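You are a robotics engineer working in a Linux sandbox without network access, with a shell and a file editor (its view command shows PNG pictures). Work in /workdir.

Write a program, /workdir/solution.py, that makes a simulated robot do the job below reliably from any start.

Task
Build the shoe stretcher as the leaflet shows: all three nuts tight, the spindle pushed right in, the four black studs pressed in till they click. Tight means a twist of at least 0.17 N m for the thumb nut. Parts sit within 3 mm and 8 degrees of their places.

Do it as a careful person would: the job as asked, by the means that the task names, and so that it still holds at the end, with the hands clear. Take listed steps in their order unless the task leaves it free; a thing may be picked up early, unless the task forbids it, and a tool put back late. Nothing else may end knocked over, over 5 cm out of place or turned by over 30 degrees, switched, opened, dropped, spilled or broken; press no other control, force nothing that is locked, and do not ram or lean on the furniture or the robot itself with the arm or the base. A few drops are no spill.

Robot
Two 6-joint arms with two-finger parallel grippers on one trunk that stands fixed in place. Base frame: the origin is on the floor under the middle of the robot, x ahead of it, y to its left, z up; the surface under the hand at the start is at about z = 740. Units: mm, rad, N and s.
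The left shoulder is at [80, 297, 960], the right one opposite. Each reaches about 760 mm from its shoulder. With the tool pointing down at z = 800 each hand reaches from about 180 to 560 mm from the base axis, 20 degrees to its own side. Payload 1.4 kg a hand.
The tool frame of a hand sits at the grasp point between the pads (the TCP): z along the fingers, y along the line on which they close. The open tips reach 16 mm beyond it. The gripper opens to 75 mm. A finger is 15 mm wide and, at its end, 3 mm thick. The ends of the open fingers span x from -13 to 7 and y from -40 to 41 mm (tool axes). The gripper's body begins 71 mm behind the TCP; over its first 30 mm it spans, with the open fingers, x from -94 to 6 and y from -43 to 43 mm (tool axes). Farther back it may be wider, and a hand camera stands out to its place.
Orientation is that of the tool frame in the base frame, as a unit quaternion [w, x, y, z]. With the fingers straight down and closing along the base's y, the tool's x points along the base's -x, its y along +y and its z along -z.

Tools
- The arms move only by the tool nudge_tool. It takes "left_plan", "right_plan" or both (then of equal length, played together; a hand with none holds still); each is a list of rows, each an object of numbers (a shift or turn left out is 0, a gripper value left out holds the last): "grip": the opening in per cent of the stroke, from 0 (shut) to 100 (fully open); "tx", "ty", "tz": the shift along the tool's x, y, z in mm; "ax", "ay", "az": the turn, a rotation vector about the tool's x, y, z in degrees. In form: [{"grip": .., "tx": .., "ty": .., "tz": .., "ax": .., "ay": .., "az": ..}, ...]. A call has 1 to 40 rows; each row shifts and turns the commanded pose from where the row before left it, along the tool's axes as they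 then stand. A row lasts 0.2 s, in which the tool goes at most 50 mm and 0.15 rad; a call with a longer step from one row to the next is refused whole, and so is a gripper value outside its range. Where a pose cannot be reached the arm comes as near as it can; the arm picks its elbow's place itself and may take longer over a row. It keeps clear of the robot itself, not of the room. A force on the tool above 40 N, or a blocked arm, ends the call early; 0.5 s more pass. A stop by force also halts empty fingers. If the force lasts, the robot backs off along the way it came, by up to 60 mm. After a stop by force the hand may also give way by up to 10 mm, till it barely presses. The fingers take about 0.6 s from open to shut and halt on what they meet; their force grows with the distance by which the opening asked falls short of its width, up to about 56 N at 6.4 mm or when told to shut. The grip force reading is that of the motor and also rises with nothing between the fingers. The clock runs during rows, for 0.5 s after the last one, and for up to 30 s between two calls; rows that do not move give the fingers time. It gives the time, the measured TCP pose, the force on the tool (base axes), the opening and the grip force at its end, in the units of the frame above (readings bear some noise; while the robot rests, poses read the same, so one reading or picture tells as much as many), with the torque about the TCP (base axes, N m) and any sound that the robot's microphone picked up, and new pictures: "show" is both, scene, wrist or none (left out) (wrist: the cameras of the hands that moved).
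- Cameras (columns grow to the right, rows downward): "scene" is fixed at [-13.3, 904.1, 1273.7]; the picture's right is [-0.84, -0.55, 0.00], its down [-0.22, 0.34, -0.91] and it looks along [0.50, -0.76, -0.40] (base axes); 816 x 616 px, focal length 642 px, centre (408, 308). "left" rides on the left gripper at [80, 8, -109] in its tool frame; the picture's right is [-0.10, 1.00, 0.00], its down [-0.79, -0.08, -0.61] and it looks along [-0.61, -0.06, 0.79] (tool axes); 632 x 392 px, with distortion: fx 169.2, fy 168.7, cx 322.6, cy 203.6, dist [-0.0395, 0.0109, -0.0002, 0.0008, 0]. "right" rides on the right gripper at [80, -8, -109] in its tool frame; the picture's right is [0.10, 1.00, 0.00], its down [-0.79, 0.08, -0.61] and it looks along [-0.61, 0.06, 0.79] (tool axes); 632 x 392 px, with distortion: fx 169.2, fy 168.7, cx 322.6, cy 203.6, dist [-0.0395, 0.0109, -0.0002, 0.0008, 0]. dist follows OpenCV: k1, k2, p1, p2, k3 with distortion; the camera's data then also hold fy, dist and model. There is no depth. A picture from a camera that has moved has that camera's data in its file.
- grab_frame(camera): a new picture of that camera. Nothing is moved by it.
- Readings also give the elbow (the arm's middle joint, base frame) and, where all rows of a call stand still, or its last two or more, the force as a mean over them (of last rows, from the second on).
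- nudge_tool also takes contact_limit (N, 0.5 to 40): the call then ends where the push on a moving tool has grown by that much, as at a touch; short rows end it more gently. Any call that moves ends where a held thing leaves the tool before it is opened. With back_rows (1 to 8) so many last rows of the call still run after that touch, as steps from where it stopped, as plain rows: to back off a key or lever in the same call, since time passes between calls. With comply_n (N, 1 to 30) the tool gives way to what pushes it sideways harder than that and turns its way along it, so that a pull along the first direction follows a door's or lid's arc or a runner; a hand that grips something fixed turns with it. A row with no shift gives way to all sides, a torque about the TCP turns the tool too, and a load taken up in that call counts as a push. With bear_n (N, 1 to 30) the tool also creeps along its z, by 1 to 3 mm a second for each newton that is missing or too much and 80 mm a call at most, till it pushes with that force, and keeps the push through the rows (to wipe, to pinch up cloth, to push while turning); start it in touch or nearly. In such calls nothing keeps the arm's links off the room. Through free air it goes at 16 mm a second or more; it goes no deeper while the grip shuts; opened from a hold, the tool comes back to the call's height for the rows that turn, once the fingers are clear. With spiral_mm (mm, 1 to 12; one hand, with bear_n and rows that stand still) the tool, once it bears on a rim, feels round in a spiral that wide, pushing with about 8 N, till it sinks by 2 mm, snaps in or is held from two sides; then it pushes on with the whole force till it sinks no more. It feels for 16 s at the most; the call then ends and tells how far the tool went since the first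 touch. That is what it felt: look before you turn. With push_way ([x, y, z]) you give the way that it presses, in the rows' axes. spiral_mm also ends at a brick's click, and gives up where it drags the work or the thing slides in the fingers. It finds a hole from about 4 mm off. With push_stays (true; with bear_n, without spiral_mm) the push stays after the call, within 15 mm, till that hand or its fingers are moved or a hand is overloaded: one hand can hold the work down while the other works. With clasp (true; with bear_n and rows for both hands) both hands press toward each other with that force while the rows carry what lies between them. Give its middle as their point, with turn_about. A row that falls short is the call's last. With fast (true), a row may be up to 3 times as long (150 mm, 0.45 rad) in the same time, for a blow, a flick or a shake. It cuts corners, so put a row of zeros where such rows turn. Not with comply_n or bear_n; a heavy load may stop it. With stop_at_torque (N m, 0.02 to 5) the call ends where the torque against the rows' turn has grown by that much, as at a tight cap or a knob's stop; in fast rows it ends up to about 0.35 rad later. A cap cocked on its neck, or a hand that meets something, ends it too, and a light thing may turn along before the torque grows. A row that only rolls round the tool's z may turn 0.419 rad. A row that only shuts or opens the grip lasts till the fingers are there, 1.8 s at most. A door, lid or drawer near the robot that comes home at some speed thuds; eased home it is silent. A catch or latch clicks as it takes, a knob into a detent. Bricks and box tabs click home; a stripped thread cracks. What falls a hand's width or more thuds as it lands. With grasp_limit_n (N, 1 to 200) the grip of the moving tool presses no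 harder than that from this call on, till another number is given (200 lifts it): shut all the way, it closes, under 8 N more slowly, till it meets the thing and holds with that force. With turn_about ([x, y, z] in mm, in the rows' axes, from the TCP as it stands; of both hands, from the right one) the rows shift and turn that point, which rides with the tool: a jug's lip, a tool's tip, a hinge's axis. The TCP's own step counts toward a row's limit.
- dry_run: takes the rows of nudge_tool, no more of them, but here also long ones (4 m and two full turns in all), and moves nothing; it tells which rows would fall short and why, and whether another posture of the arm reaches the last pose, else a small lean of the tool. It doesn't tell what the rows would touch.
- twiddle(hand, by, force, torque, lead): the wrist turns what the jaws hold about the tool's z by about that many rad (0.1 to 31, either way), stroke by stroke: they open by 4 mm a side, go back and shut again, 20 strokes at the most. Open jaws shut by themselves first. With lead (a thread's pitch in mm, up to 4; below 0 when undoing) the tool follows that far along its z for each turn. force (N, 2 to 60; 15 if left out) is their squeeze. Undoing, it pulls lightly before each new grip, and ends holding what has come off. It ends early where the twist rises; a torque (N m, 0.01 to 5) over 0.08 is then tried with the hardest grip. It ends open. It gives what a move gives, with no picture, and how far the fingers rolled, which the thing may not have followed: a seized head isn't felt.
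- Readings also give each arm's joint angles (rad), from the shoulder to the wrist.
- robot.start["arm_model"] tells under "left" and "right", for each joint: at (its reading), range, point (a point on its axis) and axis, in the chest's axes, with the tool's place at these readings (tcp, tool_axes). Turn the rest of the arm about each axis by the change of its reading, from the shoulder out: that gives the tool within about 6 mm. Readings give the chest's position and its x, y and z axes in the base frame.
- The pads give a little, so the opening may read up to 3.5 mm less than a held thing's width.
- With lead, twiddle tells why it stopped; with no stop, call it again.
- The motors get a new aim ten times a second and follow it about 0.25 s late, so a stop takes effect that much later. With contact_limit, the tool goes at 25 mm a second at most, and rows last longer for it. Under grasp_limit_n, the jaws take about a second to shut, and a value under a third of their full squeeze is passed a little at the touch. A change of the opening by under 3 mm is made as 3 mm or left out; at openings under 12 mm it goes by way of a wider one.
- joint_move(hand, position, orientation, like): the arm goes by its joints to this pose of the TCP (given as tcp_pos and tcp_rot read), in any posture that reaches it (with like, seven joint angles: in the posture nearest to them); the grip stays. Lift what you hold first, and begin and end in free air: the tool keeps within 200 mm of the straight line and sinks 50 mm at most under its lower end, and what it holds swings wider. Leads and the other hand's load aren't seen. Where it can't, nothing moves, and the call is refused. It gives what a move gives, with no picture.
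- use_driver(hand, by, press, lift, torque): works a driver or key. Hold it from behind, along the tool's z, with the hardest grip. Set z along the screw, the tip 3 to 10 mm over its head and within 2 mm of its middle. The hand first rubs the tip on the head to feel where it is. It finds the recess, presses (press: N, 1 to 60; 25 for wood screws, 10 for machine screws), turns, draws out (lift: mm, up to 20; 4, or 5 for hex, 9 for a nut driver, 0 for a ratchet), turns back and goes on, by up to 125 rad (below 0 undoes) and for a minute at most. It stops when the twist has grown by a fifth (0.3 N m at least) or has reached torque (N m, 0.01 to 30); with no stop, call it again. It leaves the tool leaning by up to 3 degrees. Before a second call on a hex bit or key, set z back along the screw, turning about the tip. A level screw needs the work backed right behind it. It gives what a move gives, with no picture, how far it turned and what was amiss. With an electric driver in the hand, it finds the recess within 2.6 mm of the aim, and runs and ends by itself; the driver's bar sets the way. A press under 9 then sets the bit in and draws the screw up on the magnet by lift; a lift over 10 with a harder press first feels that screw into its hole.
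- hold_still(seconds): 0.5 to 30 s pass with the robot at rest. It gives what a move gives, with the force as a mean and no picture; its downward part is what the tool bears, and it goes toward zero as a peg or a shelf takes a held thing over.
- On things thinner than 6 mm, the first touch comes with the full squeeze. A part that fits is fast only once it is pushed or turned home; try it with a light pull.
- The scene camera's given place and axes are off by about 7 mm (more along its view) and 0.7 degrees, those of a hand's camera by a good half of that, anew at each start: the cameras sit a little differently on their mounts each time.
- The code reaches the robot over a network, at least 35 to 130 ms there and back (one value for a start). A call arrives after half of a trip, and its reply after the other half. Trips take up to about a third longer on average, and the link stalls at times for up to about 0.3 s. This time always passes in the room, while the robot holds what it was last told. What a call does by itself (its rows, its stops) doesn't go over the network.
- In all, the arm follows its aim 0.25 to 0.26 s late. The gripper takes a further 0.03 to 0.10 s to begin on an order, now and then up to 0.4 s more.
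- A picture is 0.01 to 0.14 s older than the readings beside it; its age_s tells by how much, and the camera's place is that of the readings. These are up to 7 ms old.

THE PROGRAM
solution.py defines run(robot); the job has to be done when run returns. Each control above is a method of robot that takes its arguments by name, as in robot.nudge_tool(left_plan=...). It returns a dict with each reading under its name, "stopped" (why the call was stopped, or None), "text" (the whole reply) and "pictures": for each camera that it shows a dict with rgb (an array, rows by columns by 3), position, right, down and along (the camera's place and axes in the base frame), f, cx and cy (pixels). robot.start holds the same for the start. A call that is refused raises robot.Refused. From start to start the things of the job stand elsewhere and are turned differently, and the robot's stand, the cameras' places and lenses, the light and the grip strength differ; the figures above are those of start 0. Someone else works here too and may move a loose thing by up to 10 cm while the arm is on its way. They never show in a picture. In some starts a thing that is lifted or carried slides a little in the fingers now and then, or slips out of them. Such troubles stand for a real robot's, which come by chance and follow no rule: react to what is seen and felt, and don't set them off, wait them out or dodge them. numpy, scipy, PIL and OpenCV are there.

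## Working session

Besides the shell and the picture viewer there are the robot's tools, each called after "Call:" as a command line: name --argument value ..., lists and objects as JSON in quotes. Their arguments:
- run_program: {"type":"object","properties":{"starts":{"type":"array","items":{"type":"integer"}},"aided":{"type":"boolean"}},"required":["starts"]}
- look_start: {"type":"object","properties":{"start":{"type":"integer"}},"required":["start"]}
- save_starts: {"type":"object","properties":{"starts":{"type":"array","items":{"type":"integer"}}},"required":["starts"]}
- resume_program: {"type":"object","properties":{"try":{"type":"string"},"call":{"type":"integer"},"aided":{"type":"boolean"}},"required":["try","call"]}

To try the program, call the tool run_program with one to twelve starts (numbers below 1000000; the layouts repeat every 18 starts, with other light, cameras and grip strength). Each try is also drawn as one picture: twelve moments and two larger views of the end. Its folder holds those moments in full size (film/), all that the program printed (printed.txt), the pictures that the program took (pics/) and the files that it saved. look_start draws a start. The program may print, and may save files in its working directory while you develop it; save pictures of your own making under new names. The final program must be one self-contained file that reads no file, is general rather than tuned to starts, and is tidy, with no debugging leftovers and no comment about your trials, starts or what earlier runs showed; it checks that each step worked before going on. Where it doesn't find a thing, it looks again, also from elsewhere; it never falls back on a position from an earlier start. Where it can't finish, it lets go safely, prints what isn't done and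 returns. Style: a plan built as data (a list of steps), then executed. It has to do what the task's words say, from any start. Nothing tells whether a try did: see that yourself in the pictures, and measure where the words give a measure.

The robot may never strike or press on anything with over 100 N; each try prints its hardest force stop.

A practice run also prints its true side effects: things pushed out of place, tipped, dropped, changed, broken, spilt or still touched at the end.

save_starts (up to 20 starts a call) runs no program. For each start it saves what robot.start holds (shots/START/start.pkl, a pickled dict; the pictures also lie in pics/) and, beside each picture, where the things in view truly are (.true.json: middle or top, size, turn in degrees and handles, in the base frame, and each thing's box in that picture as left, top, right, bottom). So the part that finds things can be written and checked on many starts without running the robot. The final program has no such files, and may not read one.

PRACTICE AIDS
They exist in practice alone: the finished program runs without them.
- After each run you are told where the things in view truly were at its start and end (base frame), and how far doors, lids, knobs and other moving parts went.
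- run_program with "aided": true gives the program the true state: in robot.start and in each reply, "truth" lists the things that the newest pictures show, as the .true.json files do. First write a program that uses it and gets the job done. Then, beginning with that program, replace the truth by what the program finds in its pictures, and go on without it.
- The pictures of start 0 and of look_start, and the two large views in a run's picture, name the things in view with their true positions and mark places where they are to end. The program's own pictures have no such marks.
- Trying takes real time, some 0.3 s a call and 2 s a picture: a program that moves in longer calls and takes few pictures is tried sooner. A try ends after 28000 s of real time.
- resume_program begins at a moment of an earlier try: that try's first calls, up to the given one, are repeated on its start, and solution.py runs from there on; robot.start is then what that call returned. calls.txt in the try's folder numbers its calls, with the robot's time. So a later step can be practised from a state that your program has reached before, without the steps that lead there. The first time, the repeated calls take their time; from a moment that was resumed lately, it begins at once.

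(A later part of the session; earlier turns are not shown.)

View /workdir/w/a.png

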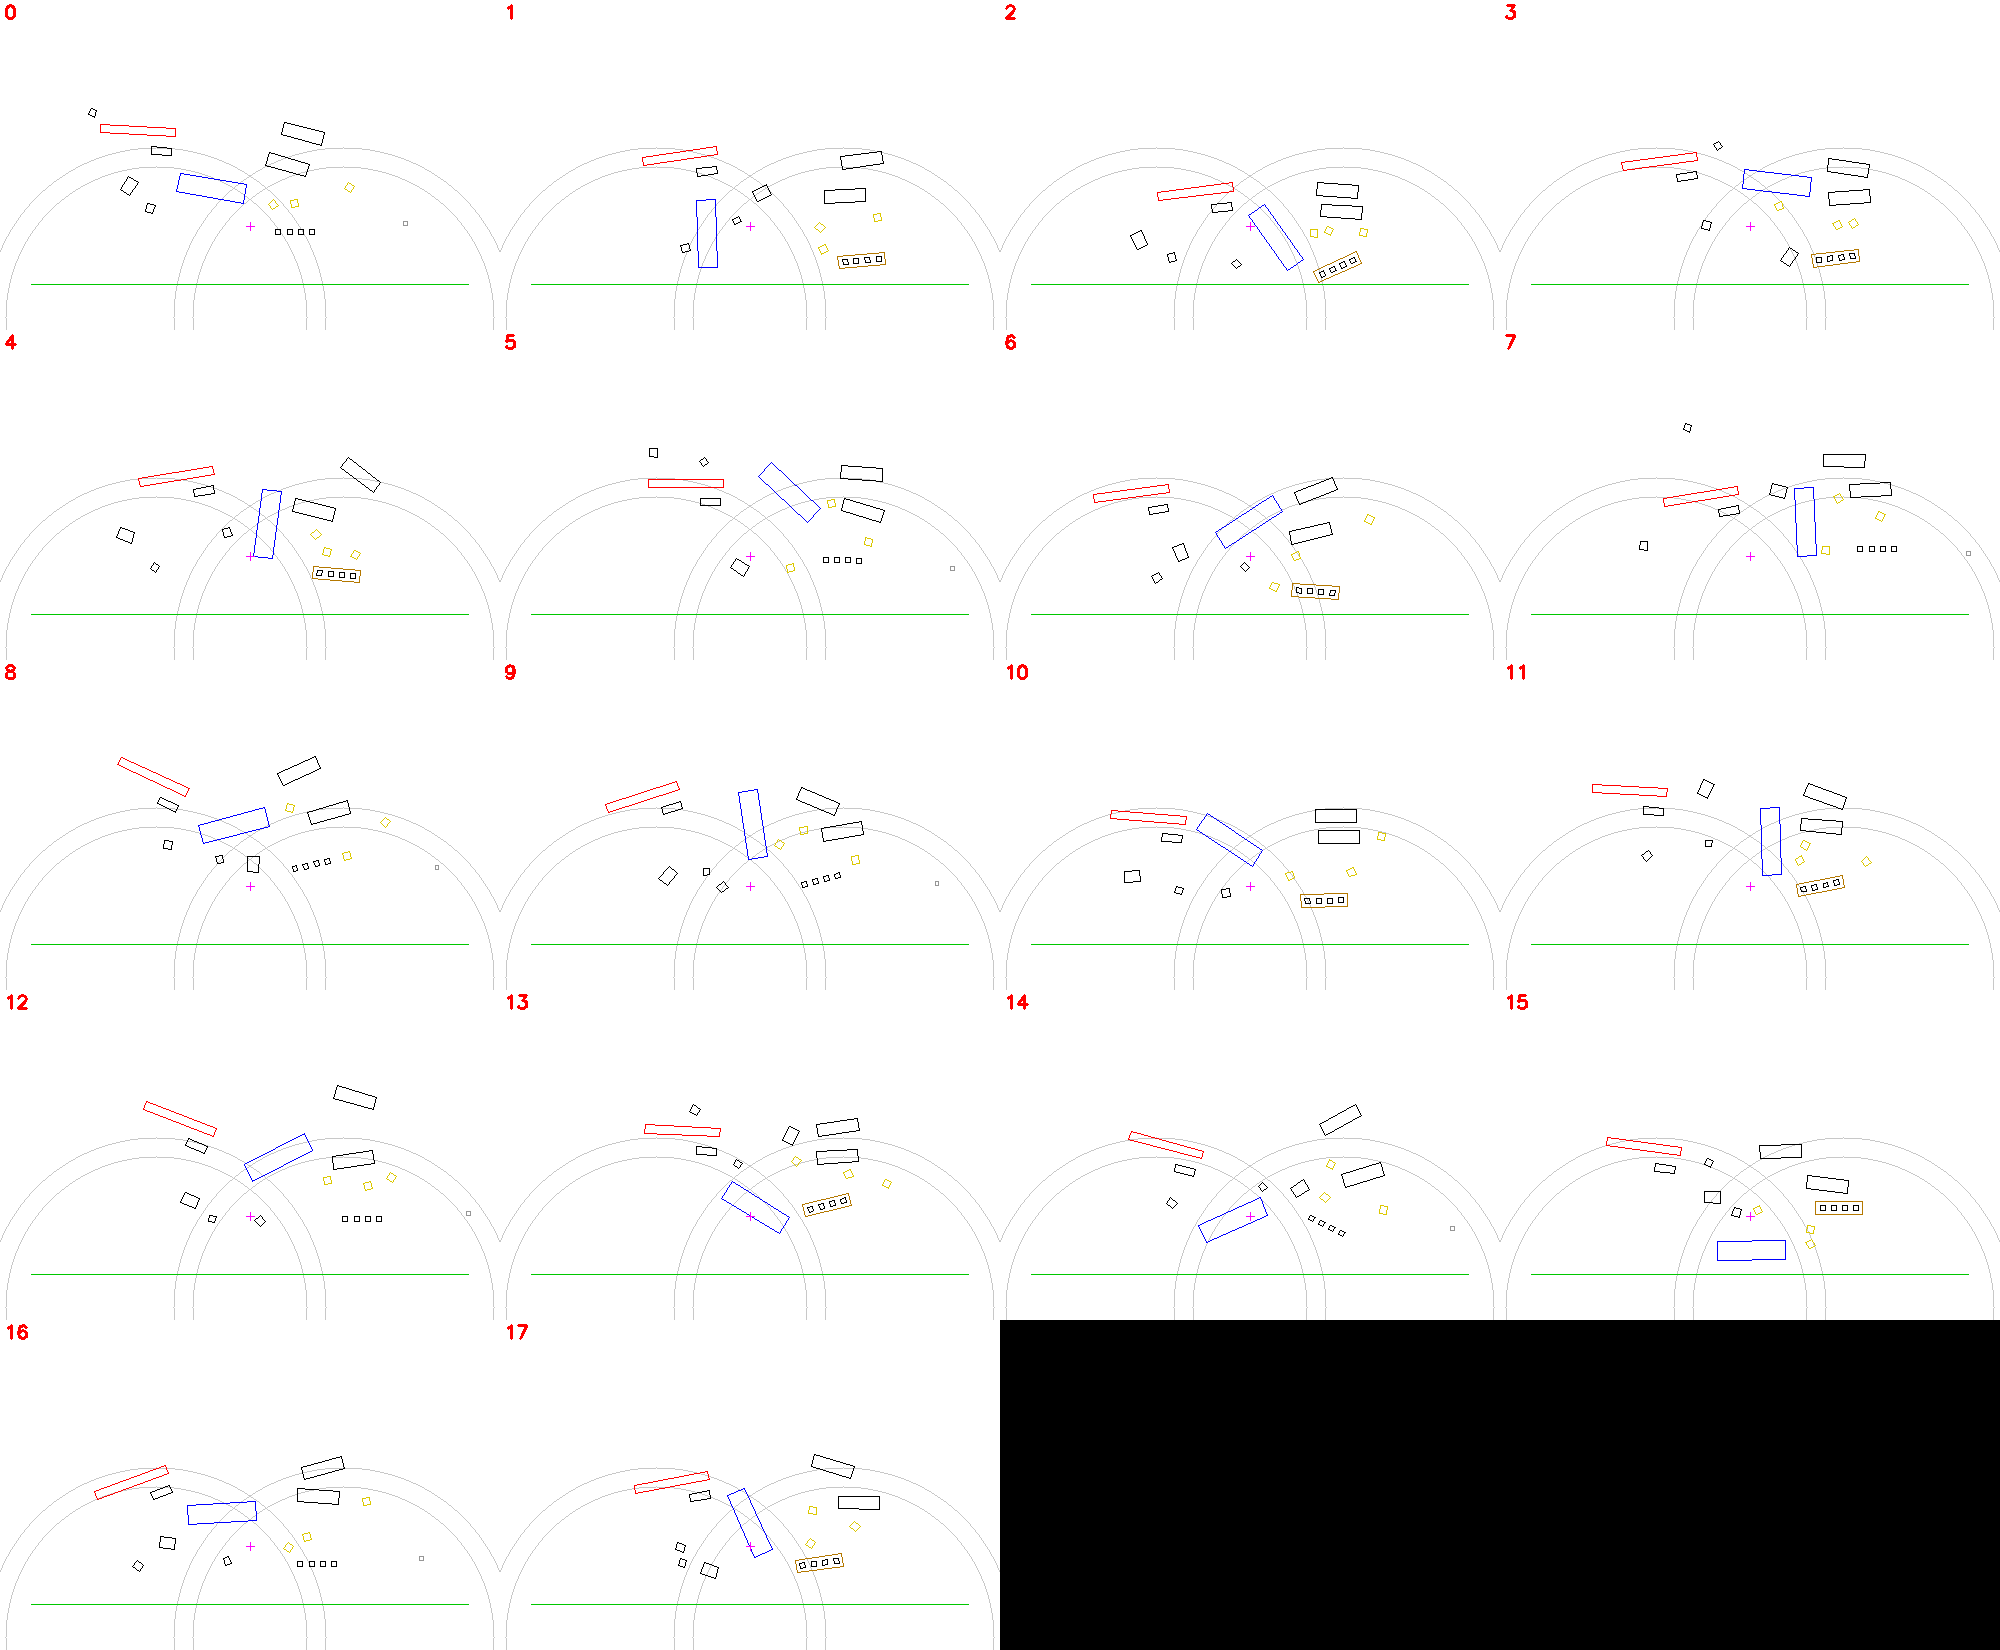

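```bash
cd /workdir; ls; wc -l src/*.py dev/*.py
```

```text
dev
pics
runs
shots
solution.py
src
start0
w
     6 src/build.py
   100 src/exp.py
    64 src/lab.py
    88 src/lab2.py
   107 src/p0_head.py
   194 src/p1_shapes.py
    45 src/p2_arm.py
   172 src/p3_see.py
   189 src/p4_world.py
    89 src/p5_hand.py
     9 dev/armerr.py
    35 dev/armerr2.py
   106 dev/ba.py
   796 dev/core.py
     7 dev/crop.py
    21 dev/fitfinger.py
    19 dev/fitfinger2.py
    27 dev/fitparts.py
    14 dev/fitparts2.py
   116 dev/geo.py
    24 dev/kin0.py
    30 dev/lay.py
    87 dev/models.py
    16 dev/plot.py
    14 dev/rect.py
    17 dev/replay.py
    13 dev/t1.py
    14 dev/t2.py
    19 dev/t3.py
    29 dev/view.py
    99 dev/xlib.py
  2566 total
```

```bash
cd /workdir/src; cat p0_head.py p1_shapes.py p2_arm.py
```

```text
"""Builds the shoe stretcher.

The wrist cameras find the parts by fitting outline models to their pictures. The same fits
calibrate the arms and show how a part lies in the fingers. PLAN, at the end of the file, lists
the steps of the leaflet; each step is carried out, checked and, if need be, repeated.
Units are mm and rad; a pose is a 4x4 matrix.
"""
import itertools
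from dataclasses import dataclass

import cv2
import numpy as np
from scipy.interpolate import PchipInterpolator
from scipy.spatial import ConvexHull, HalfspaceIntersection
from scipy.spatial.transform import Rotation

TABLE = 740.0
DEG = np.pi / 180
X, Y, Z = np.eye(3)


class Trouble(Exception):
    """A step did not go as intended and has to be begun again."""


# ---------------------------------------------------------------- poses

def unit(v):
    v = np.asarray(v, float)
    return v / np.maximum(np.linalg.norm(v, axis=-1, keepdims=True), 1e-12)


def norm(v):
    return np.linalg.norm(v, axis=-1)


def pose(place=(0, 0, 0), turn=None):
    """The pose at a place, turned by a rotation vector or matrix."""
    T = np.eye(4)
    T[:3, 3] = place
    if turn is not None:
        turn = np.asarray(turn, float)
        T[:3, :3] = turn if turn.ndim == 2 else cv2.Rodrigues(turn)[0]
    return T


def shift(x=0.0, y=0.0, z=0.0):
    return pose((x, y, z))


def spin(axis, degrees, about=(0, 0, 0)):
    """A turn about an axis through a point."""
    T = pose(turn=np.asarray(axis) * degrees * DEG)
    T[:3, 3] = about - T[:3, :3] @ about
    return T


def flat(x, y, yaw=0.0, z=TABLE):
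    return pose((x, y, z), Z * yaw * DEG)


def inverse(T):
    return pose(-T[:3, :3].T @ T[:3, 3], T[:3, :3].T)


def carry(T, points):
    return np.asarray(points, float) @ T[:3, :3].T + T[:3, 3]


def turn_of(T):
    return Rotation.from_matrix(T[:3, :3]).as_rotvec()


def yaw_of(T):
    return np.arctan2(T[1, 0], T[0, 0]) / DEG


def gap_between(A, B):
    """Distance in mm and angle in degrees between two poses."""
    return norm(A[:3, 3] - B[:3, 3]), norm(turn_of(inverse(A) @ B)) / DEG


def blend(A, B, share):
    T = A @ pose(turn=turn_of(inverse(A) @ B) * share)
    T[:3, 3] = A[:3, 3] + (B[:3, 3] - A[:3, 3]) * share
    return T


def nudge(move):
    """The pose of a small move, given as (turn, shift)."""
    return pose(move[3:], move[:3])


def move_of(T):
    return np.r_[turn_of(T), T[:3, 3]]


def scatter(degrees, mm):
    """The covariance of a small move; each spread is one number or one for each axis."""
    return np.diag(np.r_[np.ones(3) * degrees * DEG, np.ones(3) * mm] ** 2)


def twist_map(T):
    """Maps a small (turn, shift) in the axes of T to one about the base origin."""
    M = np.kron(np.eye(2), T[:3, :3])
    M[3:, :3] = np.cross(T[:3, 3], T[:3, :3].T).T
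    return M


# ---------------------------------------------------------------- shapes

BLUE, WOOD, BRASS, BLACK, RED, WHITE, STEEL, HOLE = range(8)


def prism(corners, low, high):
    return [(x, y, z) for x, y in corners for z in (low, high)]


def box(x0, x1, y0, y1, low, high):
    return prism(itertools.product((x0, x1), (y0, y1)), low, high)


def lathe(profile, x=0.0, y=0.0, sides=24):
    """A round body from (radius, height) pairs."""
    angles = np.arange(sides) * 2 * np.pi / sides
    grow = np.cos(np.pi / sides) ** -0.5
    return [(x + r * grow * np.cos(a), y + r * grow * np.sin(a), z) for r, z in profile for a in angles]


def lathe_x(profile, sides=24):
    return np.array(lathe(profile, sides=sides))[:, [2, 0, 1]]


def rounded(corners, radii, steps=6):
    corners, out = np.array(corners, float), []
    for i, (p, r) in enumerate(zip(corners, radii)):
        a, b = unit(corners[i - 1] - p), unit(corners[(i + 1) % len(corners)] - p)
        half = np.arccos(a @ b) / 2
        centre = p + unit(a + b) * r / np.sin(half)
        u, v = p + a * r / np.tan(half) - centre, p + b * r / np.tan(half) - centre
        out += [centre + unit(u * (1 - t) + v * t) * r for t in np.linspace(0, 1, steps)]
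    return out


class Shape:
    """A union of convex solids with round marks on it, and sample points along its edges."""

    def __init__(self, solids, marks=(), step=1.5, crease=40):
        self.planes, self.corners, self.colours, rows = [], [], [], []
        for k, (points, colour) in enumerate(solids):
            hull = ConvexHull(np.array(points, float))
            self.planes.append(np.unique(hull.equations.round(5), axis=0))
            self.corners.append(hull.points[hull.vertices])
            self.colours.append(colour)
            rows += [(*row, colour, k) for row in self._edges(hull, step, crease)]
        rows = np.array(rows)
        outside = np.ones(len(rows), bool)
        for (k, planes), normal in itertools.product(enumerate(self.planes), (rows[:, 6:9], rows[:, 9:12])):
            probe = rows[:, :3] + 0.15 * normal
            outside &= (rows[:, -1] == k) | ((probe @ planes[:, :3].T + planes[:, 3]).max(1) > 0.05)
        rows = np.array([*rows[outside], *((*row, HOLE, -1) for mark in marks for row in self._mark(*mark))])
        self.points, self.tangents, self.face_a, self.face_b = np.split(rows[:, :12], 4, axis=1)
        self.lengths, self.sharp, self.colour = rows[:, 12], rows[:, 13] > 0, rows[:, 14].astype(int)
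        self.vertices = np.vstack(self.corners)
        self.middle = (self.vertices.min(0) + self.vertices.max(0)) / 2
        self.radius = norm(self.vertices - self.middle).max()
        self.balls = [(c.mean(0), norm(c - c.mean(0)).max()) for c in self.corners]

    @staticmethod
    def _edges(hull, step, crease):
        normals = hull.equations[:, :3]
        for f, (triangle, neighbours) in enumerate(zip(hull.simplices, hull.neighbors)):
            for j, g in enumerate(neighbours):
                bend = normals[f] @ normals[g]
                if g > f and bend < 1 - 1e-7:
                    a, b = hull.points[triangle[j - 2]], hull.points[triangle[j - 1]]
                    length = norm(b - a)
                    count = max(1, round(length / step))
                    for t in (np.arange(count) + 0.5) / count:
                        yield (*(a + t * (b - a)), *((b - a) / length), *normals[f], *normals[g],
                               length / count, bend < np.cos(crease * DEG))

    @staticmethod
    def _mark(centre, normal, radius):
        u = unit(np.cross(normal, (0.3, 0.5, 0.1)))
        count = round(2 * np.pi * radius)
        for a in np.arange(count) * 2 * np.pi / count:
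            out = np.cos(a) * u + np.sin(a) * np.cross(normal, u)
            yield (*(centre + radius * out), *np.cross(normal, out), *normal, *out, 1.0, False)

    def hides(self, eye, points):
        """Which points lie behind this shape, seen from the eye."""
        far = norm(points - eye)
        rays, hidden = (points - eye) / far[:, None], np.zeros(len(points), bool)
        for planes, (centre, radius) in zip(self.planes, self.balls):
            along = rays @ (centre - eye)
            near = (centre - eye) @ (centre - eye) - along ** 2 < radius ** 2
            i = np.flatnonzero(near & (along - radius < far) & ~hidden)
            if len(i):
                slope = rays[i] @ planes[:, :3].T
                slope[np.abs(slope) < 1e-9] = 1e-9
                hit = -(planes[:, :3] @ eye + planes[:, 3] + 0.05) / slope
                enter, leave = np.where(slope < 0, hit, -1e9).max(1), np.where(slope > 0, hit, 1e9).min(1)
                hidden[i] = (enter < leave) & (enter < far[i] - 0.8) & (leave > 0)
        return hidden

    def visible(self, eye):
        """The edge points seen from the eye, and which of them are on the silhouette."""
        to_eye = unit(eye - self.points)
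        a, b = (to_eye * self.face_a).sum(1), (to_eye * self.face_b).sum(1)
        mark = self.colour == HOLE
        rim = (a * b < 0) & ~mark
        i = np.flatnonzero(rim | (self.sharp & (a > 0) & (b > 0)) | (mark & (a > 0.25)))
        i = i[~self.hides(eye, self.points[i])]
        return i, rim[i]

    def clearance(self, points):
        """How far each point is from the shape, at least; negative inside."""
        out = norm(points - self.middle) - self.radius
        near = out < 40
        if near.any():
            out[near] = np.min([(points[near] @ p[:, :3].T + p[:, 3]).max(1) for p in self.planes], axis=0)
        return out


def frame_shape():
    plate = rounded([(9.9, -30.9), (107.7, -23.9), (107.7, 23.9), (9.9, 30.9)], [6] * 4)
    pins = [(27, 24, 2.9, 50.6), (27, -24, 2.9, 50.6), (-90, 13.5, 2.9, 49.8), (-90, -13.5, 2.45, 14.9),
            (98, 16, 2.45, 8.9), (98, -16, 2.45, 8.9)]
    solids = [(box(-107.9, -73.1, -23.9, 23.9, 0, 3.5), BLUE), (box(-74, 11, -8.95, 8.95, 0, 3.5), BLUE),
              (prism(plate, 0, 3.5), BLUE)]
    return Shape(solids + [(lathe([(r, 2.5), (r, h - 0.6), (r - 0.6, h)], x, y, 16), STEEL) for x, y, r, h in pins])


TOE_HOLE = (-53.0, 2.0, 30.8)
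TOE_SOCKETS = ((-8.0, 3.1, 34.9), (32.0, -5.9, 30.3))


def toe_shape(side):
    stations = (-66, -40, -10, 20, 40, 52, 60, 66)
    width = PchipInterpolator(stations, (30.2, 36.4, 39.6, 40.8, 35.3, 29.2, 21.7, 10.1))
    height = PchipInterpolator(stations, (34.9, 37.0, 35.1, 31.1, 27.6, 23.1, 17.9, 8.6))
    points, inner = [], -20.9
    for x in (-66, -53, -40, -25, -10, 5, 20, 30, 40, 46, 52, 56, 60, 63, 66):
        w, h = width(x), height(x)
        points += [(x, inner, 0), (x, inner + 0.935 * w, 0)]
        points += [(x, inner + w * np.cos(a) ** 0.49, h * (0.07 + 0.93 * np.sin(a) ** 0.49))
                   for a in np.linspace(0, np.pi / 2, 9)]
    planes = np.unique(ConvexHull(points).equations.round(7), axis=0)
    solids = []
    for x0, x1, y0, top in ((-67, -37.3, -11.5, 30.8), (-38.3, -22.8, -17, 50), (-23.8, 6.5, -9.5, 50),
                            (5.5, 70, inner, 50)):
        cuts = [[-1, 0, 0, x0], [1, 0, 0, -x1], [0, -1, 0, y0], [0, 0, 1, -top]]
        piece = HalfspaceIntersection(np.vstack([planes, cuts]), np.array([(x0 + x1) / 2, y0 + 2, 5.0]))
        solids.append((piece.intersections * [1, side, 1], WOOD))
    solids += [(lathe([(5.5, z - 6), (5.5, z)], x, side * y), BRASS) for x, y, z in TOE_SOCKETS]
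    marks = [((x, side * y, z), Z, r) for (x, y, z), r in zip((TOE_HOLE, *TOE_SOCKETS), (3.35, 2.8, 2.8))]
    return Shape(solids, marks, crease=55)


def heel_shape():
    def section(e):
        corners = [(-17.4 + e, -24.6 + e), (17.8 - e, -24.6 + e), (17.8 - e, 24.6 - e), (-17.4 + e, 24.6 - e)]
        return rounded(corners, [8.2 - e, 3 - e / 2, 3 - e / 2, 17.4 - e], 7)

    marks = [((2.1, 13.5, 33.2), Z, 3.3), ((-17.4, 0, 14.2), -X, 4.1), ((17.8, 0, 14.2), X, 4.1)]
    return Shape([(prism(section(0), 0, 31.7) + prism(section(1.5), 0, 33.2), WOOD)], marks, crease=50)


def finger_shape(side):
    def section(z, back, inner, outer):
        return [(7, 0, z), (7, side * outer, z), (back, side * inner, z), (back, side * max(outer * 0.7, inner + 0.5), z)]

    tip = section(14.5, -6.7, 0, 2.3) + [(x, side * y, 16) for x in (5.4, -4.7) for y in (0, 1.6)]
    middle = section(-11.6, -26.3, 0, 7)
    root = section(-44.5, -63.9, 5.3, 20.7) + section(-58, -63.9, 7.5, 26)
    return Shape([(tip + middle, BLACK), (middle + root, BLACK)], crease=179)


SHAPES = {
    "frame": frame_shape(),
    "left toe": toe_shape(1),
    "right toe": toe_shape(-1),
    "heel": heel_shape(),
    "wedge": Shape([(prism([(x, s * y) for x, y in ((-13.4, 11.8), (2, 11.8), (13.1, 5.9)) for s in (1, -1)],
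                           0, 39.2), BLACK)], [((-13.4, 0, 14), -X, 4.5)]),
    "bearing": Shape([(box(-10.8, 10.8, -9.8, 9.8, 0, 29.6), BRASS)],
                     [((10.8 * s, 0, 14.3), s * X, 4.5) for s in (1, -1)]),
    "link": Shape([(box(-11.8, 11.8, -31.9, 31.9, 0, 3.6), STEEL)], [((0, 24 * s, 3.6), Z, 3.55) for s in (1, -1)]),
    "nut": Shape([(lathe([(10.3, 4.3), (11.3, 5.3), (11.3, 12.6), (10.3, 13.6)], sides=32), BRASS),
                  (lathe([(7.2, 0), (7.2, 5.3)]), BRASS)], [((0, 0, 13.6), Z, 3.1), ((0, 0, 0), -Z, 3.1)], crease=50),
    "stud": Shape([(lathe([(7.8, 6), (7.8, 15), (6.3, 18.5), (4.1, 19.7)]), BLACK)], crease=60),
    "spindle": Shape([(lathe_x([(3.85, -58.4), (3.85, 117.7), (2.1, 120.2)], 16), STEEL),
                      (lathe_x([(7.9, -57.4), (8.7, -74)]), RED),
                      (lathe_x([(8.7, -74), (12.3, -95), (11.9, -113), (6.9, -119.7)]), RED)], crease=70),
    "board": Shape([(box(-119.9, 119.9, -64.8, 64.8, 0, 7.2), WOOD)], step=3),
    "rack": Shape([(box(-75, 75, -19.85, 19.85, 0, 13.3), WOOD)], step=3),
}
FINGERS = {side: finger_shape(side) for side in (1, -1)}
PALM = Shape([(box(-94, 12, -45, 45, -101, -70), BLACK), (box(-90, 12, -70, 70, -80, -52), BLACK),
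              (lathe([(32, -100), (32, -260)], -44, 0, 8), BLACK)], step=30)


# ---------------------------------------------------------------- arm geometry

SIDES = {"left": 1, "right": -1}
JOINT_LOW = np.array([-2.58, -1.53, 0.42, -1.53, -1.53, -2.05])
JOINT_HIGH = np.array([2.58, 2.05, 3.05, 1.53, 1.53, 2.05])
UPPER_ARM, FOREARM, WRIST = 264.0, (245.0, 60.0), 74.0
FLANGE = np.array([-44.0, 0.0, -166.3])
DOWN = spin(Y, 180)


def arm_base(side):
    return np.array([60.0, 300.0 * side, 960.0])


def arm_chain(side, q):
    """The frames of the six joints, then that of the tool."""
    links = ((arm_base(side), Z * q[0]), (X * 20, Y * q[1]), (Z * UPPER_ARM, Y * (q[2] - np.pi / 2)),
             ((FOREARM[0], 0, FOREARM[1]), Y * (q[3] - np.pi / 2)), (-Z * WRIST, X * q[4]), ((0, 0, 0), Z * q[5]),
             (FLANGE, Y * np.pi))
    return list(itertools.accumulate((pose(*link) for link in links), np.matmul))


def arm_joints(side, T):
    """The joint angles for one tool pose or a stack of them; beyond reach the elbow reads below its limit."""
    M = T[..., :3, :3] @ DOWN[:3, :3]
    wrist = T[..., :3, 3] - M @ FLANGE - arm_base(side)
    yaw = np.arctan2(wrist[..., 1], wrist[..., 0])
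    c, s = np.cos(yaw)[..., None], np.sin(yaw)[..., None]
    out, across = c * M[..., 0, :] + s * M[..., 1, :], c * M[..., 1, :] - s * M[..., 0, :]
    pitch = np.arctan2(out[..., 2], M[..., 2, 2])
    r = np.hypot(wrist[..., 0], wrist[..., 1]) - 20 + WRIST * np.sin(pitch)
    z = wrist[..., 2] + WRIST * np.cos(pitch)
    forearm = np.hypot(*FOREARM)
    bend = np.arccos(np.clip((r * r + z * z - UPPER_ARM ** 2 - forearm ** 2) / (2 * UPPER_ARM * forearm), -1, 1))
    shoulder = np.arctan2(r, z) - np.arctan2(forearm * np.sin(bend), UPPER_ARM + forearm * np.cos(bend))
    elbow = bend + np.arctan2(FOREARM[1], FOREARM[0])
    return np.stack([yaw, shoulder, elbow, pitch - shoulder - elbow + np.pi,
                     np.arcsin(np.clip(-across[..., 2], -1, 1)), np.arctan2(across[..., 0], across[..., 1])], -1)


def tool_pose(place, yaw=0.0, tilt=0.0, lean=0.0):
    """Fingers down with the camera behind them as seen along the yaw, then tilted forward and leant aside."""
    return pose(place, Z * yaw * DEG) @ spin(Y, -tilt) @ spin(X, lean) @ DOWN
```

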